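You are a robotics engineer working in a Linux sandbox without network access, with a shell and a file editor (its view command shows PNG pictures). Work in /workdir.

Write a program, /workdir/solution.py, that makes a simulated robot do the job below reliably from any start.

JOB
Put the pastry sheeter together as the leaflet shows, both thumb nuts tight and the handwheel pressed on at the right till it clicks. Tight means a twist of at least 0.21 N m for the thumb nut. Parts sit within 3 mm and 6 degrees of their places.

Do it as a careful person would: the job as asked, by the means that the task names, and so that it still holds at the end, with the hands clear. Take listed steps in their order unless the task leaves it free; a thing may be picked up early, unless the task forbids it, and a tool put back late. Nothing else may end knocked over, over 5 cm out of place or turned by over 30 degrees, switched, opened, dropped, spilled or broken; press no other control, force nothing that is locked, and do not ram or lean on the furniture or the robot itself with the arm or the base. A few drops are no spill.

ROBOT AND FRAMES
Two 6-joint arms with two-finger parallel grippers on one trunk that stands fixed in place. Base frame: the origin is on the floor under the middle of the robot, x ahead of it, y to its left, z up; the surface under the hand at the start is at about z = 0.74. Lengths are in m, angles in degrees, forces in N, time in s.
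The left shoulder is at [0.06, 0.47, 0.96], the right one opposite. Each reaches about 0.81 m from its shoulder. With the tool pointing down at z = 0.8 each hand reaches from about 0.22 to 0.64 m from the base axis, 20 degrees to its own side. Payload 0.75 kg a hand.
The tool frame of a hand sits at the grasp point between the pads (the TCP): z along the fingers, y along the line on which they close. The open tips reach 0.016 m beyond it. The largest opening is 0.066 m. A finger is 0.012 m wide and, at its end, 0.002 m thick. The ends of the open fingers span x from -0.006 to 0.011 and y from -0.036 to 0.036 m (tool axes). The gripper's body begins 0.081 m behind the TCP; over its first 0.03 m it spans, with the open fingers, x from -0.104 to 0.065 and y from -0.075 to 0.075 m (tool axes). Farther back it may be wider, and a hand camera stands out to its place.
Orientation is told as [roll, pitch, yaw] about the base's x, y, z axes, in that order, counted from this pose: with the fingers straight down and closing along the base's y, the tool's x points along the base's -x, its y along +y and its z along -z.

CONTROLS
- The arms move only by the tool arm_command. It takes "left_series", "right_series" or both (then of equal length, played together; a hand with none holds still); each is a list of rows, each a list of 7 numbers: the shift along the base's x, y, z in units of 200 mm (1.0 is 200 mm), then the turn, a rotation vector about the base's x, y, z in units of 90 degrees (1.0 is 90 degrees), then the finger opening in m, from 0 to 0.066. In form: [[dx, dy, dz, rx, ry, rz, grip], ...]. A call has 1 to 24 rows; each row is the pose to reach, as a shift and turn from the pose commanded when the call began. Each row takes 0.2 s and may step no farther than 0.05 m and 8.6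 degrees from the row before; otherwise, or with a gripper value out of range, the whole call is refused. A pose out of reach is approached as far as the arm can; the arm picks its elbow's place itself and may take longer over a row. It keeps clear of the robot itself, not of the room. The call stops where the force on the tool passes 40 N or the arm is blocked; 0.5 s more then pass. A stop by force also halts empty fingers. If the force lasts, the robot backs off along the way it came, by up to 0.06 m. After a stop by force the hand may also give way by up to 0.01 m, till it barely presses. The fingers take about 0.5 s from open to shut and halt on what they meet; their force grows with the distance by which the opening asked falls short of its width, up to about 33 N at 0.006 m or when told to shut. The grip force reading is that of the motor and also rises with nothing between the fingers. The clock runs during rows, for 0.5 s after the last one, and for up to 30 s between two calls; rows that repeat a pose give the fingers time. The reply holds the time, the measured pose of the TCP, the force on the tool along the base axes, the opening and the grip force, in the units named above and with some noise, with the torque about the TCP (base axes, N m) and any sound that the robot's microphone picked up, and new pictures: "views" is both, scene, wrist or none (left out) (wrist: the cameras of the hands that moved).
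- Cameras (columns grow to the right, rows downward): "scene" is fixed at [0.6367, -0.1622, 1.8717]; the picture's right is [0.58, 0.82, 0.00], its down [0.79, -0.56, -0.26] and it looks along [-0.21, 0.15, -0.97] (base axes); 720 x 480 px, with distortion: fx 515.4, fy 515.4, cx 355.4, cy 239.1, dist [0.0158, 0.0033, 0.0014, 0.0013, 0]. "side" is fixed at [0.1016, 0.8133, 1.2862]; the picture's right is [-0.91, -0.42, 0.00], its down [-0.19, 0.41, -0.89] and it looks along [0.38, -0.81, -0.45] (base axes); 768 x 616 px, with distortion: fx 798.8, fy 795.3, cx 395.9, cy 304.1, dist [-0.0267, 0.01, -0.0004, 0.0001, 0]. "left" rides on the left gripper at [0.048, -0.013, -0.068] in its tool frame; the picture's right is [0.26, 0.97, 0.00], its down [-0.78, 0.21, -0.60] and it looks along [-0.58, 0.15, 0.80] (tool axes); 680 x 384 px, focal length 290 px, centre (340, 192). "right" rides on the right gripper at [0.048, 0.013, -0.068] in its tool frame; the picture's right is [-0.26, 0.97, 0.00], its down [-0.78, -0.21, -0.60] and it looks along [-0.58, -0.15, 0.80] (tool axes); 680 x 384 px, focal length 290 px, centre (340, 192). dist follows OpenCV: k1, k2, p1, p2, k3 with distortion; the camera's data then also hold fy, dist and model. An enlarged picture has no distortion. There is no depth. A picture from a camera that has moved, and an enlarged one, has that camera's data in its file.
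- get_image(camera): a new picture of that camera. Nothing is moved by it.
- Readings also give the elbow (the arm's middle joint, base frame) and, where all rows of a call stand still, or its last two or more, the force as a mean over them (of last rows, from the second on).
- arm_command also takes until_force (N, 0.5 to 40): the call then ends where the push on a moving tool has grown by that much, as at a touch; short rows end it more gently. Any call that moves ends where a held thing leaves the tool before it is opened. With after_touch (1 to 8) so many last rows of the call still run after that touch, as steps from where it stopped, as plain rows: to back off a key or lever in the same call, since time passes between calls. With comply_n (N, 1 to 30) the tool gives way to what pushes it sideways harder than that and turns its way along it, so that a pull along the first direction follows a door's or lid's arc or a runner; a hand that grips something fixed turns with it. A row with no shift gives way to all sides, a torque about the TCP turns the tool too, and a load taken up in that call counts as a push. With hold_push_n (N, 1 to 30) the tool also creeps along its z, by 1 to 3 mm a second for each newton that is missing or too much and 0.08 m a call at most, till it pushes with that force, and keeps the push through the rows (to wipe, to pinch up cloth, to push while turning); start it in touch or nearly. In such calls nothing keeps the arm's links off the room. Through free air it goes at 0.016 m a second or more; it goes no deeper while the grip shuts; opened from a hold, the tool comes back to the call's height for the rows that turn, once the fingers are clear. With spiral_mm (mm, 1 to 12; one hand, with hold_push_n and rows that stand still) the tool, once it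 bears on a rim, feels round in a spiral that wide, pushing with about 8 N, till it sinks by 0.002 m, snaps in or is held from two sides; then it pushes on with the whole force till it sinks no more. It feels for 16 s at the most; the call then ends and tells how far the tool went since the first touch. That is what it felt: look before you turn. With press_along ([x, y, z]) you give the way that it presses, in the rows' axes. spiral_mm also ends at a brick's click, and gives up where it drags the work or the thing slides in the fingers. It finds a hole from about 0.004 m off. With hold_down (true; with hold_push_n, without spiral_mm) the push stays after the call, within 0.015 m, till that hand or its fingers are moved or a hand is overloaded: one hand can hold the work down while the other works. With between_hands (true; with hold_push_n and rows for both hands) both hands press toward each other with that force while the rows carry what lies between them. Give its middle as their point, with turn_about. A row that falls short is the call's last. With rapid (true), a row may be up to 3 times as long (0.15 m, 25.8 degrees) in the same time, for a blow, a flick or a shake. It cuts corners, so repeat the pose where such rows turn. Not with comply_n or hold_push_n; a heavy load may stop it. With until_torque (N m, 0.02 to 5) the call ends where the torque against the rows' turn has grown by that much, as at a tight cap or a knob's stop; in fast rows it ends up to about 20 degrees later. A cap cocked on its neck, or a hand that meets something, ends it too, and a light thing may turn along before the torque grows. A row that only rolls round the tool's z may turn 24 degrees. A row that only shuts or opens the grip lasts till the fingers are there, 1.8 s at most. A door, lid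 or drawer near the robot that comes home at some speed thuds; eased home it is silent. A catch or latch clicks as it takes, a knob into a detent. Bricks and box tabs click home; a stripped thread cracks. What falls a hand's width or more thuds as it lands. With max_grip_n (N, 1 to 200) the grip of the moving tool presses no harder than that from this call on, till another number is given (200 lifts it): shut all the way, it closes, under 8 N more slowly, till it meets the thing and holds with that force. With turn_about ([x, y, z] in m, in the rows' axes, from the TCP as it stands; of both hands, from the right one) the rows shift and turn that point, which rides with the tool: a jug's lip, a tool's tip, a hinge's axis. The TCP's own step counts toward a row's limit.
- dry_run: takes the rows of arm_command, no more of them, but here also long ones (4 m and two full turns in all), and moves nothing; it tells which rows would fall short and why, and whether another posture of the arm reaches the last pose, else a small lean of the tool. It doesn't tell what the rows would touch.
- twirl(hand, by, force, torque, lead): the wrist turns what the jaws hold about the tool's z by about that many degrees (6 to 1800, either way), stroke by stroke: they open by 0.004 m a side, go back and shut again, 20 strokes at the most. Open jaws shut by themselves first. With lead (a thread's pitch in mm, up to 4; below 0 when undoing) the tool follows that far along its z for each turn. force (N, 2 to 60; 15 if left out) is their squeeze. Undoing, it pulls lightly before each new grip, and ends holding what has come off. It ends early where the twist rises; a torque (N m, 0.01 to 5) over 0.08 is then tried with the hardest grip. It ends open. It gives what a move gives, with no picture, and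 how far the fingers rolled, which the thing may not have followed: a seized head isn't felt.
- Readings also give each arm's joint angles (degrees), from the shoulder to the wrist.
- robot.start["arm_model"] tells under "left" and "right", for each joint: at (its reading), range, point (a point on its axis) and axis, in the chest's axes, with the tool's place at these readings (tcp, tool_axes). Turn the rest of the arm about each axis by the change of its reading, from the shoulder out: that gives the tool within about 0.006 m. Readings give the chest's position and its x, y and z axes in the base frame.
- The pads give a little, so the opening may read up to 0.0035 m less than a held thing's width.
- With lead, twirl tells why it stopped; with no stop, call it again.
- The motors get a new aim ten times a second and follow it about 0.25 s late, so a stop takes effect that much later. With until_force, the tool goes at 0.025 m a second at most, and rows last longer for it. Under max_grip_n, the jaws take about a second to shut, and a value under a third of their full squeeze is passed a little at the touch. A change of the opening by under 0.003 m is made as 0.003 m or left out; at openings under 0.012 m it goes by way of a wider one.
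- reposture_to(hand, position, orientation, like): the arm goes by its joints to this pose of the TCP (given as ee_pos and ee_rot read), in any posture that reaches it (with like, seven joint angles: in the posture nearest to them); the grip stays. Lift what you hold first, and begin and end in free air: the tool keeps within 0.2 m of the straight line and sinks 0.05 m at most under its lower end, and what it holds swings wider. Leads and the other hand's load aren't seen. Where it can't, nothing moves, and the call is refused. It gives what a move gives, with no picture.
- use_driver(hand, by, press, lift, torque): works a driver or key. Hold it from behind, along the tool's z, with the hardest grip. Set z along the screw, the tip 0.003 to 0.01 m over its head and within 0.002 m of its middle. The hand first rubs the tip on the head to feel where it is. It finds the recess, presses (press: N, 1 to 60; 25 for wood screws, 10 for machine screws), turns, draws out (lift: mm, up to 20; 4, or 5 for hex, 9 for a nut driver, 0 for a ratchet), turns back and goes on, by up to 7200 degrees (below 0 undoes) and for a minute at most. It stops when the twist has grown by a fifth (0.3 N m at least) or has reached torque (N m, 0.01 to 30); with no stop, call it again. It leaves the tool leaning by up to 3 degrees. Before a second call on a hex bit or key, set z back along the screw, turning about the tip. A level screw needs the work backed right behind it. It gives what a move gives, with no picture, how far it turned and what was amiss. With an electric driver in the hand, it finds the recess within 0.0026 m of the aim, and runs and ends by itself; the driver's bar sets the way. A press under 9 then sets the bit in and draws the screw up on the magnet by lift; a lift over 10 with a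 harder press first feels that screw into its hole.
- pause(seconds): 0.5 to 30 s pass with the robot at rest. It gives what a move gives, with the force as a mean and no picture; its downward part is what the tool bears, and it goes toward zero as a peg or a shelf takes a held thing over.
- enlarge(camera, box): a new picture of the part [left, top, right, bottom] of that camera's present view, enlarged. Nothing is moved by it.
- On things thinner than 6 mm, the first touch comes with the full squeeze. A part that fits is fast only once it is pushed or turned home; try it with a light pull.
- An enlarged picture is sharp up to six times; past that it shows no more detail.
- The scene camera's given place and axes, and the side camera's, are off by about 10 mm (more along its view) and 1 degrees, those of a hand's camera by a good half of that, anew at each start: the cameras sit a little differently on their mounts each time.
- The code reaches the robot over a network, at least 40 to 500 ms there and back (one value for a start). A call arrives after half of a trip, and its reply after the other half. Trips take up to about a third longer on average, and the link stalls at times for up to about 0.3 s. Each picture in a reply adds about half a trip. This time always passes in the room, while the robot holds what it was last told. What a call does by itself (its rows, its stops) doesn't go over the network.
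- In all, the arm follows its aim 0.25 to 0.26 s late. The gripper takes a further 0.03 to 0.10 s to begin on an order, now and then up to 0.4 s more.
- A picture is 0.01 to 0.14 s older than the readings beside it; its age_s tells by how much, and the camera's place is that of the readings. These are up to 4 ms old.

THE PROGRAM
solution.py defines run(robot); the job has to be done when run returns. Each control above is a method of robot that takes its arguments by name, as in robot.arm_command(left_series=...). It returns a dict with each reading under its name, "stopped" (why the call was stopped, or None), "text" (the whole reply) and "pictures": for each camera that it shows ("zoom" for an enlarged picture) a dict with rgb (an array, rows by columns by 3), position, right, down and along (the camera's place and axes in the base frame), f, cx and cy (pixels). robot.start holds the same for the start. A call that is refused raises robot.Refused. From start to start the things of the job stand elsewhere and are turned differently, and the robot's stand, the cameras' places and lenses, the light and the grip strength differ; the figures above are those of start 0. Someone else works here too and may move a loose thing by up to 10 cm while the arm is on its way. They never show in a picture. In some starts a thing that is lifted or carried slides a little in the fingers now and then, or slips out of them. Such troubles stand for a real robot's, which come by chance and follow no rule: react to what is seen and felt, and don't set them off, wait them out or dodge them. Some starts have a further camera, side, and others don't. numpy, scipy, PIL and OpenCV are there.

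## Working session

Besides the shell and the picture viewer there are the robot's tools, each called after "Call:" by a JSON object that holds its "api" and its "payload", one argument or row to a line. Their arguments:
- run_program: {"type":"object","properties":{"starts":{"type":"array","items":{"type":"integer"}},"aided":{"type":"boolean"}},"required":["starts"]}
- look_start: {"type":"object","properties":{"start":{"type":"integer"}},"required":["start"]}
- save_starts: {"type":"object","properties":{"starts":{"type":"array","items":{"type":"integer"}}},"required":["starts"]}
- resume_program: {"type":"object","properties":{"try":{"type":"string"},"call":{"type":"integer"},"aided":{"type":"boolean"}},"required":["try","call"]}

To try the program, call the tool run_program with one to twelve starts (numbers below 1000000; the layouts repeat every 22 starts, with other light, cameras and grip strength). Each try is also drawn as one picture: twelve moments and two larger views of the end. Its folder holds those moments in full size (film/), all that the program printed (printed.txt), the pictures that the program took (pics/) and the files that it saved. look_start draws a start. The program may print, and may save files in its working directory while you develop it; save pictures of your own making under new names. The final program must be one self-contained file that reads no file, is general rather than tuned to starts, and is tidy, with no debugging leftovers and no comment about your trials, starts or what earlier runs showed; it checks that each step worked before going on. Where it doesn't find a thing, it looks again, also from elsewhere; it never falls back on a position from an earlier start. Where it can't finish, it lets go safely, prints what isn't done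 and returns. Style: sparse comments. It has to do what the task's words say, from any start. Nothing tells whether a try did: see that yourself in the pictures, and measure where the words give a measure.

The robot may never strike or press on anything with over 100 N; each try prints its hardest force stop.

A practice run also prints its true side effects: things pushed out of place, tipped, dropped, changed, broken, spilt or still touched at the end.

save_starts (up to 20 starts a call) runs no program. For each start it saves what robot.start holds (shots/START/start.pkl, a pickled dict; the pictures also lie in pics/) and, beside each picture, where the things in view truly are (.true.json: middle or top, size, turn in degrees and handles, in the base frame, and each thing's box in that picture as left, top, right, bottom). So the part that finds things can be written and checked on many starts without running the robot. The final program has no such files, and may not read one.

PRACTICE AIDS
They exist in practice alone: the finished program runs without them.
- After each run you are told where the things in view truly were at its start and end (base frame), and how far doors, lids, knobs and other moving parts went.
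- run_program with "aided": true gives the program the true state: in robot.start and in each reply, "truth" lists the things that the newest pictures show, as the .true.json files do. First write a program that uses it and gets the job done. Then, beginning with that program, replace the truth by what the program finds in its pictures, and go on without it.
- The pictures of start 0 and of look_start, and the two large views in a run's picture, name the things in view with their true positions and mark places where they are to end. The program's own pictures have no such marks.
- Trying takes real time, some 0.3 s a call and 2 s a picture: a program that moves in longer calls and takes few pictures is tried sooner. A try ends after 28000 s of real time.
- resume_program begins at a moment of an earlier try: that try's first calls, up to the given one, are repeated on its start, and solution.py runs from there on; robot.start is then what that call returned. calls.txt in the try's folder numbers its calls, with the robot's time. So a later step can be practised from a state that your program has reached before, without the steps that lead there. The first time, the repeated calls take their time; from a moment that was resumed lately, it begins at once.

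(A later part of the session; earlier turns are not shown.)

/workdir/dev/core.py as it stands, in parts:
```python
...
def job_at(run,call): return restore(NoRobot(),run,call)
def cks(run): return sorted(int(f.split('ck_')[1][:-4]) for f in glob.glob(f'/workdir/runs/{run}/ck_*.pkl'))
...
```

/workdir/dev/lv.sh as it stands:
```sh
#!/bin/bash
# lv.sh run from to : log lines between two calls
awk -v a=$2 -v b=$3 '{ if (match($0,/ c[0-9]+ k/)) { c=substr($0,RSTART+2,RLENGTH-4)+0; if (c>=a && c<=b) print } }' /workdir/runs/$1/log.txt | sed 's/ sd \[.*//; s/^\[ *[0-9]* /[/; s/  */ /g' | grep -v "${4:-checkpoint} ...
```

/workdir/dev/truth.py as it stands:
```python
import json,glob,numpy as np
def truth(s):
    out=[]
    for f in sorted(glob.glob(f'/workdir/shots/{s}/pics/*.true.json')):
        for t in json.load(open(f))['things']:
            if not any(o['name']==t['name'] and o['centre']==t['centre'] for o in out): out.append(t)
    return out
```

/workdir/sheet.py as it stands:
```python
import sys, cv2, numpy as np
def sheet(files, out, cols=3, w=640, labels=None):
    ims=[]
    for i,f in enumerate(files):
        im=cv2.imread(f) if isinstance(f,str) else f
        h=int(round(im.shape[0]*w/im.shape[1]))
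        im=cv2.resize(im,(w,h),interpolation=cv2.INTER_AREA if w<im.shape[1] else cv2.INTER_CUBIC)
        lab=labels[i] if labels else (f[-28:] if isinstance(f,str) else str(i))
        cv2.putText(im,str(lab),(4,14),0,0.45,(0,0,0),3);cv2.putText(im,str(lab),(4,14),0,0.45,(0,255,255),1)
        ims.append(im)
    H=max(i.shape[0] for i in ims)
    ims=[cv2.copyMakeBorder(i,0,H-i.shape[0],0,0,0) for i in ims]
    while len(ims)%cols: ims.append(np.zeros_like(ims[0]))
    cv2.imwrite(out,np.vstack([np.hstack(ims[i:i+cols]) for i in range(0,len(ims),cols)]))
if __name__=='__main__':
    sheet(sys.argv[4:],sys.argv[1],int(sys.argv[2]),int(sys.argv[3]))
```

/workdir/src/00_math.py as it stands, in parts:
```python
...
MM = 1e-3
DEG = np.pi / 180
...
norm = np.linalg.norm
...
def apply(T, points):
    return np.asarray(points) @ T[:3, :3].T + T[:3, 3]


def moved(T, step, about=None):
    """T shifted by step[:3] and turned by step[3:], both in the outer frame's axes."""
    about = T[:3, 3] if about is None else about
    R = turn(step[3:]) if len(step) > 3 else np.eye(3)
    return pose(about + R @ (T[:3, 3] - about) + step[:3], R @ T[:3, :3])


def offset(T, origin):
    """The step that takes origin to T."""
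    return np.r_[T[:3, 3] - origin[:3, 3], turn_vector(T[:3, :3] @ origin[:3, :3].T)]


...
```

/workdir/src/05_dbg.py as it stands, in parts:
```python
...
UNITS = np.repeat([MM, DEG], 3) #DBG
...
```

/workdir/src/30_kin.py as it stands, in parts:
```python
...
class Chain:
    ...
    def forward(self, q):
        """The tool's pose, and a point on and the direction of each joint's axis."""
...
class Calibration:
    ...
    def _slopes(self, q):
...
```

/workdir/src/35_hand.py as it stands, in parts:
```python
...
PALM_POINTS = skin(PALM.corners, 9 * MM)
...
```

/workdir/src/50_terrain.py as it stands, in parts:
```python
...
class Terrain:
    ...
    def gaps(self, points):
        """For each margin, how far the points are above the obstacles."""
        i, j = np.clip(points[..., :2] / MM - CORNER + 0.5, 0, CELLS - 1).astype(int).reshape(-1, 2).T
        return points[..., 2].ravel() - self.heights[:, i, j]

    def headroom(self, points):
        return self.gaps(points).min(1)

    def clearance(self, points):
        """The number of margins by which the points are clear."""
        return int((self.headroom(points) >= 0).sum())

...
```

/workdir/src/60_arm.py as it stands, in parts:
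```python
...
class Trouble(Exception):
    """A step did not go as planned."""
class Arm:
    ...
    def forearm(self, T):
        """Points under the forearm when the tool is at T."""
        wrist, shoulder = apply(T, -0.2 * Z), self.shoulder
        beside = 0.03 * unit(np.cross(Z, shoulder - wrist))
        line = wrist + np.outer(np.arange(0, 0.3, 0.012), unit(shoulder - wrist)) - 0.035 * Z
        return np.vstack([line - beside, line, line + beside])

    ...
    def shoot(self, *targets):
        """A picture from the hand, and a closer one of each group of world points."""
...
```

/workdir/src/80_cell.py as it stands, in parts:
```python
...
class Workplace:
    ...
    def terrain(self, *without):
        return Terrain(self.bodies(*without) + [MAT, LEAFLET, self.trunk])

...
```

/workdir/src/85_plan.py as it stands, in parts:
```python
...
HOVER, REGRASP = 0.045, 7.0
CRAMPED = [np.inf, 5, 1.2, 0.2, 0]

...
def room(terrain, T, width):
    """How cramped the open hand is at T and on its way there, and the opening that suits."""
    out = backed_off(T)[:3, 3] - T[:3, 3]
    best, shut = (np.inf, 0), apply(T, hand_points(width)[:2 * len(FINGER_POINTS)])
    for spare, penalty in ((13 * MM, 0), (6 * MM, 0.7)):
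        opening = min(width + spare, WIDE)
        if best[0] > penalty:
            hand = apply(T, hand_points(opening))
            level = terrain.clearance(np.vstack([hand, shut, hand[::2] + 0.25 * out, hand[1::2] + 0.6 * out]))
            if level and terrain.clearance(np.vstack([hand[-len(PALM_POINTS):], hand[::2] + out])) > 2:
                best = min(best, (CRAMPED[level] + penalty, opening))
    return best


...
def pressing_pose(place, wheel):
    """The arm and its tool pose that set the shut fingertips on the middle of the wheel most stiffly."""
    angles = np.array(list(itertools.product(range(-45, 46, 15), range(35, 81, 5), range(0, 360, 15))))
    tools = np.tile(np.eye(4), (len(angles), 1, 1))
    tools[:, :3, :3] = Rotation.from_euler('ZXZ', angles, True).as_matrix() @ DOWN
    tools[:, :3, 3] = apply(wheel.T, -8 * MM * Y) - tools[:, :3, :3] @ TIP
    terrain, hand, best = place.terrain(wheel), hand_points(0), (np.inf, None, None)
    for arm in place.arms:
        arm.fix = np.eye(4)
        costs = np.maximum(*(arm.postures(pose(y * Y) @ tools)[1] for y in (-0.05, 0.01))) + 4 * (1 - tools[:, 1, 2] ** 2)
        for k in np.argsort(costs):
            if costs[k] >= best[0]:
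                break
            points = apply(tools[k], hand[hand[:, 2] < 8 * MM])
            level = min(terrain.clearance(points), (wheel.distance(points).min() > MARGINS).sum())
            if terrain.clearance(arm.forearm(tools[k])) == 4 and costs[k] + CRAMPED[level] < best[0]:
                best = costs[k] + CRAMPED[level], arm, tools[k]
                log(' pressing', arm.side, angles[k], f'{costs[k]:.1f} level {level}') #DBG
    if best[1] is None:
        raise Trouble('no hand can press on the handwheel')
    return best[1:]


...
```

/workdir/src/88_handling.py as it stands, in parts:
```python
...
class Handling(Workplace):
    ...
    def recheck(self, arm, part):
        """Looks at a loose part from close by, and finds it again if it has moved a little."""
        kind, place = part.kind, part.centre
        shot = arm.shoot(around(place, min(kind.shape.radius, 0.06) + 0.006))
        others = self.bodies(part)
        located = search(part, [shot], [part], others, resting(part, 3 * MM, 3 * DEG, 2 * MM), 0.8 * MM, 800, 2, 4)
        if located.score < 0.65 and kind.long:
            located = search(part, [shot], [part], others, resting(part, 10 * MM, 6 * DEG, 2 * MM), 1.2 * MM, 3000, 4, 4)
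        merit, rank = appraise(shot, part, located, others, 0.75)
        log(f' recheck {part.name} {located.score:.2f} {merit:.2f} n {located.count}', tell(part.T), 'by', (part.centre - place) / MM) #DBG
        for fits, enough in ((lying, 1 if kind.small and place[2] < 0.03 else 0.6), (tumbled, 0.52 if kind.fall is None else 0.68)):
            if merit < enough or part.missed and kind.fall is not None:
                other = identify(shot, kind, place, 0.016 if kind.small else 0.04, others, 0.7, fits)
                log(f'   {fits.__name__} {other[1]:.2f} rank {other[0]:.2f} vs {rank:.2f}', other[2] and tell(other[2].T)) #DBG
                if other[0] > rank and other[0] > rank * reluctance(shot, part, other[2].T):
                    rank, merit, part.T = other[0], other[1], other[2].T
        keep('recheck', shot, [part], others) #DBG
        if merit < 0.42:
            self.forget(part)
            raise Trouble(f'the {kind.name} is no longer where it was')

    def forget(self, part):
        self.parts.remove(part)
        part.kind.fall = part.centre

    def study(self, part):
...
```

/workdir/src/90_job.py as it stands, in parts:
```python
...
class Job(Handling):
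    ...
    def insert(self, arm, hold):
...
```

```bash
cd /workdir/dev; cat > t_res.py <<'E'
from core import *
import re
for d in sorted(glob.glob('/workdir/runs/03[24]_*')):
    run=d.split('/')[-1]; c=cks(run)
    if not c: continue
    job=job_at(run,c[-1]); out=[]
    for arm in job.arms:
        m=arm.model; J=[];r=[];E=[]; R=[]
        for q,T,W in m.sightings:
            C,Jq=m._slopes(q); L=np.linalg.cholesky(W).T; e=offset(T,C)
            if e@W@e>600: continue
            Tt,points,axes=arm.chain.forward(q+m.bias)
            tq=lambda place,w,j:(axes*np.cross(place-points,-w*Z)).sum(1)*(np.arange(6)<j)
            own=tq(0.35*points[1]+0.65*points[2],7.7,2)+tq((points[2]+points[4])/2,7.3,3)+tq(apply(Tt,-0.135*Z),8.8,5)
            J.append(L@Jq); r.append(L@(e+Jq@m.x)); E.append(L@np.hstack([Jq[:,7:11]*own[1:5],Jq[:,6:12]*q]))
        J,r,E=np.vstack(J),np.hstack(r),np.vstack(E)
        def solve(A,sp):
            x=np.linalg.solve(A.T@A+np.diag(sp**-2.),A.T@r); return x,((A@x-r)**2).mean()
        _,c0=solve(J,m.SPREAD); x1,c1=solve(np.hstack([J,E[:,:4]]),np.r_[m.SPREAD,np.full(4,0.3*DEG)]); x2,c2=solve(np.hstack([J,E[:,4:]]),np.r_[m.SPREAD,np.full(6,0.02)])
        out.append(f'n{len(r)//6} chi {c0:.2f} sag {c1:.2f} {x1[18:]/DEG} scale {c2:.2f} {x2[18:]*100}')
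    print(run,*out,sep='\n   ')
E
python3 t_res.py
```

```text
032_start66
   n16 chi 0.54 sag 0.47 [-0.03 -0.1   0.08  0.19] scale 0.47 [-0.19 -0.37 -0.18 -0.04 -0.14 -0.  ]
   n20 chi 0.72 sag 0.70 [-0.01  0.01 -0.15 -0.14] scale 0.64 [-0.29 -0.34 -0.17  0.07 -0.06 -0.01]
032_start68
   n7 chi 0.74 sag 0.59 [ 0.07  0.01  0.03 -0.02] scale 0.37 [-0.8  -0.05 -0.77  0.08 -0.39 -0.1 ]
   n7 chi 0.87 sag 0.80 [ 0.01  0.03  0.03 -0.24] scale 0.77 [-0.24  0.11  0.21  0.02  0.1   0.03]
032_start71
   n20 chi 1.03 sag 1.00 [-0.01 -0.07 -0.12  0.01] scale 0.88 [-0.27 -0.36 -0.32 -0.   -0.22  0.01]
   n21 chi 0.87 sag 0.78 [-0.03 -0.02 -0.03  0.08] scale 0.75 [-0.21 -0.36 -0.13  0.06 -0.18 -0.04]
032_start73
   n9 chi 0.72 sag 0.61 [-0.04 -0.12 -0.06 -0.09] scale 0.59 [-0.33 -0.43 -0.23  0.02 -0.01 -0.02]
   n10 chi 1.56 sag 1.53 [-0.    0.03  0.13 -0.03] scale 1.31 [-0.32 -0.37 -0.29 -0.01 -0.23 -0.1 ]
032_start76
   n21 chi 0.55 sag 0.54 [ 0.01 -0.06  0.04  0.11] scale 0.51 [-0.04 -0.1  -0.27 -0.06 -0.1  -0.  ]
   n17 chi 1.55 sag 1.55 [-0.01 -0.01  0.    0.  ] scale 1.43 [-0.31 -0.35 -0.28  0.   -0.21 -0.01]
032_start78
   n8 chi 1.19 sag 1.04 [-0.04 -0.03  0.15  0.16] scale 0.92 [-0.21 -0.89 -0.52 -0.09 -0.01 -0.08]
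   n26 chi 0.98 sag 0.93 [-0.01  0.05 -0.02 -0.22] scale 0.88 [ 0.03 -0.17 -0.23 -0.13 -0.04 -0.03]
032_start79
   n8 chi 0.68 sag 0.66 [-0.02  0.03 -0.    0.04] scale 0.56 [ 0.29 -0.02 -0.04 -0.02 -0.   -0.01]
   n8 chi 0.98 sag 0.91 [ 0.01  0.21 -0.08 -0.14] scale 0.32 [-0.91 -0.44 -0.04  0.22 -0.04  0.04]
032_start80
   n7 chi 0.89 sag 0.77 [0.06 0.22 0.26 0.08] scale 0.76 [-0.21  0.08 -0.22 -0.2  -0.53 -0.02]
   n14 chi 1.72 sag 1.56 [-0.01  0.08 -0.13 -0.35] scale 1.44 [-0.11 -0.34 -0.47 -0.07 -0.16 -0.06]
032_start82
   n20 chi 0.86 sag 0.84 [-0.    0.08 -0.06 -0.09] scale 0.75 [-0.19 -0.26 -0.27  0.1   0.07 -0.02]
   n15 chi 0.95 sag 0.93 [-0.01  0.01  0.07 -0.01] scale 0.77 [-0.31 -0.39 -0.33  0.02 -0.22 -0.03]
032_start85
   n12 chi 0.99 sag 0.85 [-0.06 -0.19 -0.09  0.07] scale 0.85 [-0.3  -0.39  0.06  0.11 -0.02  0.  ]
   n22 chi 1.59 sag 1.54 [-0.02  0.02  0.09 -0.02] scale 1.40 [-0.3  -0.49 -0.32  0.01 -0.04  0.01]
034_start110
   n15 chi 1.14 sag 1.04 [-0.01 -0.18  0.1   0.39] scale 0.89 [-0.22 -0.39 -0.34 -0.13 -0.34 -0.06]
   n20 chi 0.97 sag 0.95 [-0.   -0.02 -0.16 -0.06] scale 0.77 [-0.48 -0.38 -0.13  0.15  0.01 -0.03]
034_start111
   n18 chi 0.75 sag 0.74 [ 0.01 -0.06 -0.02  0.07] scale 0.53 [-0.33 -0.33 -0.35  0.02 -0.3  -0.03]
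   n18 chi 1.42 sag 1.41 [ 0.01 -0.01 -0.11 -0.06] scale 1.34 [-0.19 -0.19 -0.3   0.07 -0.07 -0.02]
034_start112
   n15 chi 1.04 sag 0.97 [-0.02 -0.06 -0.08  0.23] scale 0.79 [-0.4  -0.54 -0.38  0.09 -0.34 -0.02]
   n22 chi 3.51 sag 3.36 [-0.03 -0.04 -0.11 -0.17] scale 3.21 [-0.38 -0.56 -0.27 -0.01 -0.09  0.01]
034_start117
   n17 chi 0.83 sag 0.78 [-0.02 -0.02 -0.15 -0.1 ] scale 0.72 [-0.24 -0.4  -0.22  0.06 -0.15 -0.02]
   n25 chi 1.40 sag 1.31 [-0.02  0.05 -0.21 -0.19] scale 1.24 [-0.05 -0.38 -0.31  0.02 -0.14 -0.03]
034_start118
   n15 chi 0.84 sag 0.74 [-0.01  0.18 -0.08 -0.19] scale 0.66 [-0.29 -0.42 -0.44  0.04 -0.07 -0.04]
   n22 chi 1.06 sag 1.03 [-0.01 -0.01 -0.04  0.03] scale 0.88 [-0.35 -0.43 -0.25  0.03 -0.21 -0.01]
034_start119
   n18 chi 0.66 sag 0.62 [-0.01 -0.08 -0.2  -0.09] scale 0.56 [-0.35 -0.32 -0.13  0.16 -0.07 -0.02]
   n16 chi 0.83 sag 0.78 [-0.01  0.01 -0.19 -0.16] scale 0.68 [-0.31 -0.38 -0.21  0.12 -0.11 -0.01]
034_start121
   n16 chi 1.11 sag 0.90 [-0.05 -0.06 -0.15 -0.05] scale 0.87 [-0.26 -0.61 -0.21  0.07 -0.17 -0.01]
   n20 chi 0.92 sag 0.92 [-0.01 -0.01  0.02 -0.01] scale 0.77 [-0.29 -0.35 -0.3  -0.03 -0.14 -0.03]
034_start123
   n20 chi 2.04 sag 1.95 [-0.02 -0.02 -0.2   0.  ] scale 1.90 [-0.01 -0.34 -0.24  0.01 -0.17 -0.04]
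   n15 chi 0.82 sag 0.78 [-0.   -0.   -0.18 -0.1 ] scale 0.61 [-0.46 -0.42 -0.21  0.12 -0.12  0.01]
034_start124
   n7 chi 1.09 sag 0.98 [0.06 0.17 0.16 0.09] scale 0.85 [-1.24 -0.77 -1.28 -0.05 -0.32 -0.08]
   n15 chi 0.97 sag 0.94 [-0.01  0.04 -0.   -0.07] scale 0.78 [-0.27 -0.47 -0.33  0.03 -0.23 -0.  ]
034_start130
   n10 chi 3.29 sag 3.12 [-0.04  0.17  0.05  0.13] scale 2.99 [-0.27 -0.62 -0.29  0.1  -0.17  0.05]
   n28 chi 1.24 sag 1.19 [-0.    0.03 -0.13 -0.21] scale 1.15 [ 0.08 -0.08 -0.19 -0.01 -0.03  0.  ]
034_start131
   n11 chi 1.86 sag 1.66 [-0.03  0.26 -0.08 -0.28] scale 1.21 [-0.57 -0.7  -0.72  0.04 -0.21 -0.03]
   n22 chi 1.33 sag 1.21 [-0.03  0.   -0.18 -0.25] scale 1.08 [-0.32 -0.49 -0.28  0.06 -0.07 -0.07]
```

```bash
cd /workdir/dev; python3 - <<'E'
s=open('t_res.py').read()
s=s.replace("E.append(L@np.hstack([Jq[:,7:11]*own[1:5],Jq[:,6:12]*q]))","P=apply(m.base,points); E.append(L@np.column_stack([np.r_[v,0,0,0] for v in (C[:3,3],P[2]-P[1],P[4]-P[2])]))")
s=s.replace("E[:,:4]]),np.r_[m.SPREAD,np.full(4,0.3*DEG)]","E[:,:1]]),np.r_[m.SPREAD,0.02]").replace("E[:,4:]]),np.r_[m.SPREAD,np.full(6,0.02)]","E[:,1:]]),np.r_[m.SPREAD,np.full(2,0.02)]").replace("sag {c1:.2f} {x1[18:]/DEG}","all {c1:.2f} {x1[18:]*100} base {m.x[2:5]/UNITS[2:5]} -> {x1[2:5]/UNITS[2:5]}")
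open('t_res2.py','w').write(s.replace("sep='\\n   '","sep=' | '").replace('03[24]','034'))
E
python3 t_res2.py; sed -n '/^class Chain/,/^class Calibration/p' ../src/30_kin.py | head -40
```

```text
034_start110 | n15 chi 1.14 all 0.96 [-0.47] base [-1.69  0.02  0.06] -> [-0.37  0.02  0.05] scale 0.90 [-0.83 -0.01] | n20 chi 0.97 all 0.89 [-0.31] base [ 1.15  0.1  -0.23] -> [ 1.95  0.1  -0.23] scale 0.85 [-0.55 -0.07]
034_start111 | n18 chi 0.75 all 0.52 [-0.47] base [-2.41 -0.11  0.33] -> [-1.15 -0.1   0.32] scale 0.52 [-0.49 -0.41] | n18 chi 1.42 all 1.30 [-0.38] base [ 2.56 -0.05 -0.21] -> [ 3.77 -0.06 -0.22] scale 1.30 [-0.39 -0.39]
034_start112 | n15 chi 1.04 all 0.81 [-0.59] base [ 0.25  0.05 -0.07] -> [ 2.28  0.08 -0.08] scale 0.80 [-0.72 -0.4 ] | n22 chi 3.51 all 3.29 [-0.43] base [ 1.35 -0.16 -0.25] -> [ 2.07 -0.18 -0.24] scale 3.08 [-0.79  0.2 ]
034_start117 | n17 chi 0.83 all 0.66 [-0.46] base [-0.68 -0.03 -0.03] -> [ 0.41 -0.01 -0.03] scale 0.61 [-0.65 -0.09] | n25 chi 1.40 all 1.24 [-0.46] base [-0.36 -0.01 -0.03] -> [ 0.83  0.01 -0.06] scale 1.23 [-0.53 -0.39]
034_start118 | n15 chi 0.84 all 0.69 [-0.48] base [-0.49  0.01  0.02] -> [1.13 0.02 0.01] scale 0.68 [-0.33 -0.69] | n22 chi 1.06 all 0.88 [-0.39] base [-2.35  0.08  0.43] -> [-1.5   0.08  0.44] scale 0.84 [-0.58 -0.09]
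034_start119 | n18 chi 0.66 all 0.54 [-0.38] base [ 1.05  0.18 -0.22] -> [ 2.1   0.17 -0.23] scale 0.53 [-0.5  -0.18] | n16 chi 0.83 all 0.70 [-0.32] base [ 2.22 -0.08 -0.21] -> [ 3.08 -0.08 -0.23] scale 0.68 [-0.45 -0.13]
034_start121 | n16 chi 1.11 all 0.99 [-0.41] base [-2.19 -0.06  0.22] -> [-0.87 -0.06  0.19] scale 0.79 [-0.9   0.51] | n20 chi 0.92 all 0.75 [-0.39] base [-1.6  -0.07  0.14] -> [-0.81 -0.06  0.14] scale 0.71 [-0.56 -0.11]
034_start123 | n20 chi 2.04 all 1.95 [-0.28] base [-3.26  0.14  0.14] -> [-2.58  0.11  0.11] scale 1.94 [-0.36 -0.13] | n15 chi 0.82 all 0.71 [-0.33] base [-0.56 -0.08  0.06] -> [ 0.18 -0.08  0.06] scale 0.71 [-0.37 -0.26]
034_start124 | n7 chi 1.09 all 0.94 [-1.43] base [-8.67 -0.28  0.79] -> [-3.95 -0.24  0.82] scale 0.92 [-1.   -1.56] | n15 chi 0.97 all 0.81 [-0.37] base [ 1.99  0.09 -0.21] -> [ 2.86  0.13 -0.21] scale 0.80 [-0.28 -0.48]
034_start130 | n10 chi 3.29 all 3.27 [-0.17] base [-1.1  -0.26  0.4 ] -> [-0.69 -0.26  0.39] scale 3.25 [-0.   -0.39] | n28 chi 1.24 all 1.18 [-0.23] base [ 3.88  0.22 -0.26] -> [ 4.34  0.23 -0.25] scale 1.18 [-0.22 -0.25]
034_start131 | n11 chi 1.86 all 1.00 [-0.87] base [-0.14  0.23 -0.28] -> [ 2.48  0.26 -0.3 ] scale 1.00 [-0.86 -0.92] | n22 chi 1.33 all 1.08 [-0.54] base [ 1.24  0.07 -0.09] -> [ 2.36  0.08 -0.12] scale 1.06 [-0.63 -0.33]
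class Chain:
    """The joints of one arm as the motors read them, in the base frame."""

    def __init__(self, start, side):
        model = start['arm_model'][side]
        chest = np.array(start['chest position'])
        self.rest = np.array(model['at'])[JOINTS] * DEG
        self.range = np.array(model['range'])[JOINTS] * DEG
        self.points = np.array(model['point'])[JOINTS] + chest
        self.axes = unit(np.array(model['axis'])[JOINTS])
        u, _, vt = np.linalg.svd(np.array(model['tool_axes']).T)
        self.tool = pose(model['tcp'] + chest, u @ vt)

    def forward(self, q):
        """The tool's pose, and a point on and the direction of each joint's axis."""
        R, p = np.eye(3), np.zeros(3)
        points, axes = np.empty((6, 3)), np.empty((6, 3))
        for i in range(6):
            points[i], axes[i] = R @ self.points[i] + p, R @ self.axes[i]
            R = turn(axes[i] * (q[i] - self.rest[i])) @ R
            p = points[i] - R @ self.points[i]
        return pose(p, R) @ self.tool, points, axes

    def carry(self, qs, points):
        """Where points of the tool's frame are in each of many postures."""
        points = apply(self.tool, points)[None]
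        for i in reversed(range(6)):
            R = Rotation.from_rotvec(np.outer(qs[:, i] - self.rest[i], self.axes[i])).as_matrix()
            points = (points - self.points[i]) @ R.transpose(0, 2, 1) + self.points[i]
        return points

    def jacobian(self, q):
        T, points, axes = self.forward(q)
        return T, np.hstack([np.cross(axes, T[:3, 3] - points), axes]).T

    def solve(self, T, q):
        """Joint angles near q that reach T, or None."""
        q = np.array(q, float)
        for _ in range(25):
            at, J = self.jacobian(q)
```

```bash
cd /workdir; python3 - <<'E'
import sys; sys.path.insert(0,'/workdir/dev'); from ed import sub
sub('85', "CRAMPED = [np.inf, 5, 1.2, 0.2, 0]", "CRAMPED = [16, 5, 1.2, 0.2, 0]")
sub('85', """            level = terrain.clearance(np.vstack([hand, shut, hand[::2] + 0.25 * out, hand[1::2] + 0.6 * out]))
            if level and terrain.clearance(np.vstack([hand[-len(PALM_POINTS):], hand[::2] + out])) > 2:
                best = min(best, (CRAMPED[level] + penalty, opening))
""", """            gaps = terrain.headroom(np.vstack([hand, shut, hand[::2] + 0.25 * out, hand[1::2] + 0.6 * out]))
            if gaps[0] > -2.5 * MM and terrain.clearance(np.vstack([hand[-len(PALM_POINTS):], hand[::2] + out])) > 2:
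                best = min(best, (CRAMPED[(gaps >= 0).sum()] + penalty, opening))
""")
sub('85', "            if terrain.clearance(arm.forearm(tools[k])) == 4 and costs[k] + CRAMPED[level] < best[0]:", "            if level and terrain.clearance(arm.forearm(tools[k])) == 4 and costs[k] + CRAMPED[level] < best[0]:")
sub('88', """            raise Trouble(f'the {kind.name} is no longer where it was')
""", """            raise Trouble(f'the {kind.name} is no longer where it was')
        # The height of a part that lies level is better known than the hand's.
        sunk = (place - part.centre) * Z
        if level and part.level and norm(sunk) < 5 * MM:
            part.T, arm.fix = moved(part.T, sunk), moved(arm.fix, sunk)
""")
sub('88', "        kind, place = part.kind, part.centre\n        shot = arm.shoot(around", "        kind, place, level = part.kind, part.centre, part.level\n        shot = arm.shoot(around")
E
sed -n '/^def moved/,/^def /p' src/00_math.py; grep -h "recheck" runs/03[24]*/log.txt | sed 's/.*recheck \(.*\) [0-9.]* [0-9.]* n.*p=\[\(.*\)\] r=.*by \[\(.*\)\]/\1|\2|\3/' | python3 -c "
import sys,collections,numpy as np
D=collections.defaultdict(list)
for l in sys.stdin:
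    n,p,b=l.strip().split('|'); z=float(p.split()[2]); d=float(b.split()[2]); D[n].append((z-d,z))
for n,v in D.items():
    v=np.array(v); m=np.median(v[:,0]); v=v[abs(v[:,0]-m)<4]; print(n,len(v),v.mean(0).round(1),v.std(0).round(1),v.min(0).round(1),v.max(0).round(1))
"; dev/lv.sh 034_start121 262 290 'checkpoint\|sheeter' 200
```

```text
def moved(T, step, about=None):
    """T shifted by step[:3] and turned by step[3:], both in the outer frame's axes."""
    about = T[:3, 3] if about is None else about
    R = turn(step[3:]) if len(step) > 3 else np.eye(3)
    return pose(about + R @ (T[:3, 3] - about) + step[:3], R @ T[:3, :3])


def offset(T, origin):
flour pan 24 [-0.2 -0.1] [0.6 1.3] [-2.2 -4.7] [0.7 1.7]
lower bearing 67 [-0.3 -1.2] [0.7 1.4] [-3. -4.] [0.1 5.6]
steel roller 46 [20.1 18.8] [1.9 3.1] [16.2 13.5] [23.  35.3]
gap block 50 [ 0.1 -0.4] [0.6 0.9] [-0.5 -2.6] [2.2 1.5]
wooden roller 30 [20.8 20.4] [1.6 1.1] [19. 19.] [23.3 22. ]
top block 45 [-0.  -0.3] [0.1 0.7] [-0.3 -2.3] [0.1 1.3]
dough table 35 [-0.7 -1.2] [1. 1.] [-4.2 -6.1] [ 0.9 -0.2]
finger guard 17 [22.2 22. ] [0.5 0.6] [20.9 20.8] [23.6 23.6]
bridge plate 16 [7.3 7.9] [0.7 0.5] [5.6 6.7] [8.5 8.5]
thumb nut 29 [0.1 0.1] [0.7 1. ] [-1.1 -1.5] [3.2 4.2]
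handwheel 16 [37.6 37.2] [0.4 0.2] [36.9 36.8] [38.2 37.7]
[c262 k90] == steel roller
[c263 k91] plan steel roller: right g58 w38 cost 9.8 via 0 [2.2, 6.4] tilt [15, 33] open 50 rel 1 
[c268 k91] recheck steel roller 0.63 0.63 n 312 p=[-122.6 12. 15.7] r=[ -0. -2. 179.3] by [-0.3 14.85 -3.09]
[c268 k92] plan steel roller: right g22 w37 cost 19.5 via 1 [4.1, 0.2, 0.0, 6.4] tilt [16, 15] open 50 rel 0 p=[-124. -298. 19.] r=[ 0. 0. 30.]
[c271 k92] recheck steel roller 0.39 0.39 n 249 p=[-115.2 15.2 16.5] r=[2.4 0. 1. ] by [ 7.47 -12.86 0.29]
[c271 k92] lying 0.38 rank 0.85 vs 0.90 p=[-116.6 40.6 19.2] r=[ -0. -0.1 176.3]
[c271 k92] tumbled 0.47 rank 1.09 vs 0.90 p=[-116.1 48.9 22.8] r=[9.3 4.7 2.1]
[c271 k93] plan steel roller: right g58 w38 cost 13.5 via 0 [5.9, 6.4] tilt [25, 33] open 50 rel 1 
[c274 k93] recheck steel roller 0.53 0.53 n 338 p=[-124.6 25.4 35.3] r=[ -17.2 2.4 -174.1] by [-9.45 -7.55 14.01]
[c274 k93] lying 0.51 rank 1.23 vs 1.28 p=[-129.2 15.6 20.2] r=[ 0. -0.5 -174.2]
[c274 k94] plan steel roller: right g19 w37 cost 17.3 via 1 [1.8, 0.4, 0.0, 6.4] tilt [32, 30] open 50 rel 0 p=[-124. -298. 19.] r=[ 0. 0. 30.]
[c276 k94] recheck steel roller 0.70 0.70 n 305 p=[-123.3 17.4 37.5] r=[12.5 18.2 2.1] by [ 1.94 -23.9 0.24]
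[c276 k95] plan steel roller: right g58 w38 cost 8.4 via 0 [0.8, 6.4] tilt [28, 33] open 50 rel 1 
[c276 k95] TROUBLE the steel roller keeps eluding the hand
[c276 k95] == steel roller
[c277 k96] plan steel roller: right g58 w38 cost 8.4 via 0 [0.8, 6.4] tilt [28, 33] open 50 rel 1 
[c280 k96] recheck steel roller 0.83 0.83 n 312 p=[-122.8 17.3 38.1] r=[12.6 14.3 1.8] by [ 0.55 -0.04 0.57]
[c283 k97] at grasp [-0.91 -0.56 -0.38 -0.29 0.08 0.23]
[c284 k97] shut 37.0 of 37.5 force 30.2 [-1.08 -0.98 -0.52 -0.38 0.36 0.17]
[c286 k97] feel 0.79 n 246 slip 1 [-3.51 -0.5 4.16 0.03 -1.05 -0.09] sway [0. 0. 0. 0. 0. 0.]
[c286 k98] == steel roller
[c287 k99] plan steel roller: right g98 w38 cost 5.6 via 0 [5.6] tilt [33] open 50 rel 1 
[c290 k99] sight right wrong 0.5 score 0.71 n 259 [-0.06 -0.09 0.06 0.11 -0.03 -0.13]
```

```bash
cd /workdir; grep -n "top block\|overview\|TROUBLE\|set down" runs/034_start121/log.txt | cut -c1-170 | head -32;  grep -n "dough table\|overview" runs/034_start112/log.txt | cut -c1-170 | head -14
```

```text
16:[ 147 c56 k14] overview 0.77
27:[ 170 c67 k26]  examine scene lying [-106.  156.    8.] [('top block', 0.75)] p=[-109.   153.8    0.1] r=[ 0.2  0.4 70.5]
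28:[ 173 c68 k27]  examine scene lying [-58. 152.   8.] [('top block', 0.82)] p=[-60.  149.9   0. ] r=[  0.3   0.3 123.2]
72:[ 343 c125 k52]  set down [ 0.67 -0.09 -1.15 -0.12 -0.34  0.04]
104:[ 469 c165 k64] TROUBLE the left arm was stopped: stopped in row 7 (left hand): the held thing left the tool; the commanded pose is now the measured one
109:[ 480 c171 k65] overview 0.77
122:[ 541 c188 k71]  set down [ 1.98 -1.55  0.19 -0.47 -0.61  0.25]
134:[ 580 c205 k73] TROUBLE the right arm was stopped: stopped in row 7 (right hand): the held thing left the tool; the commanded pose is now the measured one
139:[ 595 c212 k74] overview 0.77
175:[ 734 c259 k90]  set down [ 2.8  -4.81 12.21 -1.48 -0.83  0.2 ]
191:[ 806 c276 k95] TROUBLE the steel roller keeps eluding the hand
291:[1153 c406 k146] == left top block
293:[1156 c407 k147]  plan left top block: left g165 w21 cost 1.5 via 0 [0.4, 1.1] tilt [30, 30] open 34 rel 6 
294:[1165 c411 k147]  recheck top block 0.02 0.02 n 455 p=[-108.4  154.6    0.6] r=[ 0.4  0.5 69. ] by [0.62 0.82 0.49]
297:[1167 c411 k148] TROUBLE the top block is no longer where it was
299:[1167 c411 k148] == left top block
301:[1178 c417 k149] overview 0.76
302:[1179 c418 k151]  examine scene lying [-110.   94.    8.] [('top block', 0.74)] p=[-111.6   93.2   -0.1] r=[ 0.   0.2 70.8]
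303:[1180 c418 k151]  plan left top block: left g165 w21 cost 1.8 via 0 [0.6, 1.1] tilt [30, 30] open 34 rel 6 
304:[1186 c421 k151]  recheck top block 0.80 0.80 n 411 p=[-60.5 149.5  -0.6] r=[  0.1   0.2 123.1] by [-0.56 -0.36 -0.66]
311:[1197 c427 k153] == left top block
313:[1200 c428 k154]  plan left top block: left g384 w21 cost 1.1 via 0 [1.1] tilt [30] open 34 rel 6 
320:[1235 c441 k157]  inspect left top block 0.91 n 237 [ 0.95  0.28 -0.68  0.13 -0.27 -0.08] sd [0.29 0.14 0.2  0.31 0.32 0.16]
322:[1235 c441 k158] == right top block
324:[1239 c442 k159]  plan right top block: right g69 w21 cost 2.0 via 0 [0.4, 1.5] tilt [30, 30] open 34 rel 1 
326:[1259 c450 k159]  recheck top block 0.73 0.73 n 426 p=[-111.6   94.    -0.1] r=[ 0.1  0.  71.3] by [ 0.01  0.71 -0.06]
332:[1278 c458 k161] == right top block
334:[1281 c459 k162]  plan right top block: right g384 w21 cost 1.5 via 0 [1.5] tilt [30] open 34 rel 1 
341:[1319 c470 k165]  inspect right top block 0.83 n 391 [ 0.23  0.19 -0.41  0.09 -0.12 -0.1 ] sd [0.28 0.05 0.2  0.13 0.27 0.1 ]
440:[1774 c611 k221] TROUBLE the bridge plate has shifted in the fingers
16:[ 148 c54 k14] overview 0.65
22:[ 157 c60 k21]  examine scene lying [  12. -346.    8.] [('dough table', 0.76)] p=[  13.  -339.9   -0.5] r=[0.3 0.1 1.8]
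23:[ 159 c61 k22]  examine scene lying [ 118. -352.    8.] [('dough table', 0.71)] p=[ 128.  -377.2  -10.9] r=[ 0.4 14.2  4.5]
290:[1213 c413 k143] == back dough table
292:[1217 c414 k144]  plan back dough table: right g154 w2 cost 11.0 via 0 [0.1, 8.6] tilt [20, 23] open 16 rel 3 
293:[1230 c417 k144]  recheck dough table 0.20 0.20 n 548 p=[  14.6 -336.5   -0.3] r=[-0.9  0.   2. ] by [1.53 3.67 0.15]
296:[1241 c417 k145]  plan back dough table: right g200 w2 cost 20.6 via 1 [0.0, 0.7, 0.1, 8.6] tilt [13, 60] open 16 rel 0 p=[ -25. -205.    0.] r=[  0.   0. -60.]
297:[1251 c419 k145]  recheck dough table 0.05 0.05 n 283 p=[  35.5 -343.8   27.9] r=[ -87.3  -41.9 -115.7] by [ 3.93 11.2   0.75]
300:[1256 c419 k146] TROUBLE the dough table is no longer where it was
302:[1256 c419 k146] == back dough table
304:[1270 c424 k147] overview 0.66
305:[1272 c425 k149]  examine scene lying [  12. -262.    8.] [('dough table', 0.73)] p=[  12.3 -262.9   -0.7] r=[0.4 0.1 1.5]
306:[1273 c425 k149]  plan back dough table: right g154 w2 cost 11.0 via 0 [0.2, 8.6] tilt [20, 23] open 16 rel 3 
307:[1286 c428 k149]  recheck dough table 0.76 0.76 n 526 p=[  12.1 -263.7   -1.1] r=[0.  0.  1.6] by [-0.2  -0.76 -0.39]
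```

```bash
cd /workdir && ls && cat dev/mk.sh && cat dev/fin.sh && wc -l src/*.py
```

```text
__pycache__
dev
pics
runs
sheet.py
shots
solution.py
src
src_bak_032
src_bak_033
src_bak_ctx_0118
src_bak_ctx_0235
src_bak_ctx_0345
start0
v
#!/bin/bash
# mk.sh extra files... -> solution.py (dev build)
cd /workdir; (echo 'import os; os.environ.setdefault("OPENBLAS_NUM_THREADS","1")'; cat src/*.py dev/harness.py "$@") > solution.py; python3 -m py_compile solution.py
#!/bin/bash
# final tidy build -> solution.py
cd /workdir
python3 - <<'P'
import glob, re
text = '\n\n'.join(''.join(l for l in open(f) if not l.rstrip().endswith('#DBG')).strip('\n') + '\n' for f in sorted(glob.glob('src/*.py')) if '05_dbg' not in f)
open('solution.py', 'w').write(re.sub(r'\n{4,}', '\n\n\n', text))
P
python3 -m py_compile solution.py && python3 -m pyflakes solution.py 2>/dev/null; wc -l solution.py; grep -n 'log(\|keep(\|DBG\|checkpoint' solution.py | grep -v 'np.log('
    93 src/00_math.py
    27 src/05_dbg.py
   165 src/10_shape.py
   261 src/20_vision.py
   134 src/30_kin.py
    61 src/35_hand.py
   313 src/40_parts.py
    77 src/50_terrain.py
   395 src/60_arm.py
   301 src/70_find.py
   189 src/80_cell.py
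   254 src/85_plan.py
   246 src/88_handling.py
   285 src/90_job.py
  2801 total
```

```bash
cd /workdir && cp -r src src_bak_035 && dev/mk.sh dev/x_go.py && cat dev/x_go.py && cat dev/harness.py && cat src/05_dbg.py
```

```text
run = harness(run)
import traceback
class Rec:
    def __init__(self, robot):
        self.__dict__.update(r=robot, start=robot.start, Refused=robot.Refused, calls=0, last=robot.start)
    def __getattr__(self, name):
        f = getattr(self.r, name)
        def call(**k):
            self.calls += 1
            out = f(**k)
            if 'time' in out and 'left_ee_pos' in out: self.last = out
            if 'heard' in out.get('text', '') or out.get('stopped'):
                log('   !', name, out.get('stopped'), [l for l in out.get('text', '').split('\n') if 'heard' in l])
            return out
        return call
def harness(body):
    def run(robot):
        cv2.setNumThreads(1)
        robot = Rec(robot); DEV.update(on=True, robot=robot)
        try: body(robot)
        except Exception:
            log(traceback.format_exc()); print(traceback.format_exc()[-500:])
        import resource; log('END cpu', round(time.process_time()), 'rss', resource.getrusage(0).ru_maxrss>>10)
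    return run
ARM_STATE = ('q', 'aim', 'grip', 'sag', 'band', 'unsure', 'fix', 'width', 'opening')
def slim(start):
    s = {k: v for k, v in start.items() if k != 'pictures'}
    s['pictures'] = {n: {k: v for k, v in p.items() if k != 'rgb'} for n, p in start['pictures'].items()}
    return s
def save_state(job):
    r = DEV['robot']
    d = dict(start=slim(r.start), scene=job.scene, calls=r.calls, done=[s.done for s in job.seats],
             parts=[(p.name, p.T, job.seats.index(p.seat) if p.seat else None) for p in job.parts],
             arms=[dict({k: getattr(a, k) for k in ARM_STATE}, adrift=a.adrift, base0=a.model.base0, x=a.model.x, cov=a.model.covariance,
                        sightings=a.model.sightings, load=a.load and (a.load.name, a.load.T)) for a in job.arms])
    pickle.dump(d, open(f'ck_{r.calls}.pkl', 'wb')); log('checkpoint', r.calls)
def restore(robot, run, call):
    import glob
    d = pickle.load(open(sorted(glob.glob(f'/workdir/runs/{run}*/ck_{call}.pkl'), key=len)[0], 'rb'))
    robot.start, robot.calls = d['start'], d['calls']
    for side in ('left', 'right'): robot.start['pictures'][side]['rgb'] = np.zeros((384, 680, 3), np.uint8)
    robot.start['pictures']['scene']['rgb'] = np.zeros((480, 720, 3), np.uint8)
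    job = Job(robot); job.scene = d['scene']; job.arms = []
    for name, T, seat in d['parts']:
        p = Part(job.kinds[name], T); p.seat = None if seat is None else job.seats[seat]; job.parts.append(p)
    for i, s in enumerate(job.seats): s.done = d['done'][i] if 'done' in d else any(p.seat is s for p in job.parts)
    for side, s in zip(('left', 'right'), d['arms']):
        a = Arm(robot, side, s['base0']); job.arms.append(a)
        for k in ARM_STATE: setattr(a, k, s[k])
        a.model._use(s['x']); a.model.covariance, a.model.sightings = s['cov'], s['sightings']
        a.adrift = s.get('adrift', False); job.trunk = Body(TRUNK, a.model.base, 'trunk')
        a.load = s['load'] and Part(job.kinds[s['load'][0]], s['load'][1])
    return job
import pickle, time, os #DBG
np.set_printoptions(suppress=True, precision=2, linewidth=170) #DBG
UNITS = np.repeat([MM, DEG], 3) #DBG
DEV = {'on': False, 'n': 0, 't0': time.time(), 'robot': None} #DBG
def log(*a): #DBG
    if DEV['on']: #DBG
        with open('log.txt', 'a') as f: print(f"[{time.time()-DEV['t0']:4.0f} c{getattr(DEV['robot'],'calls',0)} k{DEV['n']}]", *a, file=f) #DBG
    elif DEV.get('echo'): print(*a) #DBG
def keep(tag, shot, bodies, others=()): #DBG
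    if not DEV['on']: return #DBG
    os.makedirs('keep', exist_ok=True); DEV['n'] += 1 #DBG
    def pack(b): return (b.kind.name if hasattr(b, 'kind') else b.name, b.T.copy(), b.margin, b.shape.corners if b.name in ('fingers', 'load', 'palm', 'forearm') else None) #DBG
    views = [(cv2.imencode('.jpg', v.rgb[..., ::-1], [1, 97, cv2.IMWRITE_JPEG_SAMPLING_FACTOR, cv2.IMWRITE_JPEG_SAMPLING_FACTOR_444])[1], v.f, v.c) for v in shot.views] #DBG
    pickle.dump(dict(tag=tag, T=shot.T.copy(), views=views, riders=[pack(b) for b in shot.riders], bodies=[pack(b) for b in bodies], others=[pack(b) for b in others]), open(f"keep/{DEV['n']:03d}.pkl", 'wb')) #DBG
def tell(T): return f"p={(T[:3,3]/MM).round(1)} r={(turn_vector(T[:3,:3])/DEG).round(1)}" #DBG
def checkpoint(job): #DBG
    if DEV['on']: save_state(job) #DBG
def moves(arm, before, path, aims, ways, free): #DBG
    if not DEV['on']: return #DBG
    with open('moves.pkl', 'ab') as f: pickle.dump(dict(call=DEV['robot'].calls, side=arm.side, before=before, path=path, aims=aims, ways=ways, free=free, q=arm.q, sag=arm.sag.copy(), band=arm.band.copy(), load=arm.load and arm.load.name, force=arm.reply[arm.side + '_contact_force'], miss=offset(arm.model.tool(arm.q), arm.model.tool(path[-1]))), f) #DBG
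STOP_AT = () #DBG
class Halt(Exception): pass #DBG
def torques(arm): #DBG
    if not DEV['on'] or arm.reply['stopped']: return #DBG
    w = np.r_[arm.reply[arm.side + '_contact_force'], arm.reply[arm.side + '_moment']] #DBG
    load, arm.load = arm.load, None; own = arm.play(arm.q)[0] - arm.sag; arm.load = load #DBG
    with open('torques.pkl', 'ab') as f: pickle.dump(dict(call=DEV['robot'].calls, side=arm.side, aim=arm.aim, q=arm.q, own=own, tau=arm.chain.jacobian(arm.q)[1].T @ w, w=w, load=load and load.name), f) #DBG
```

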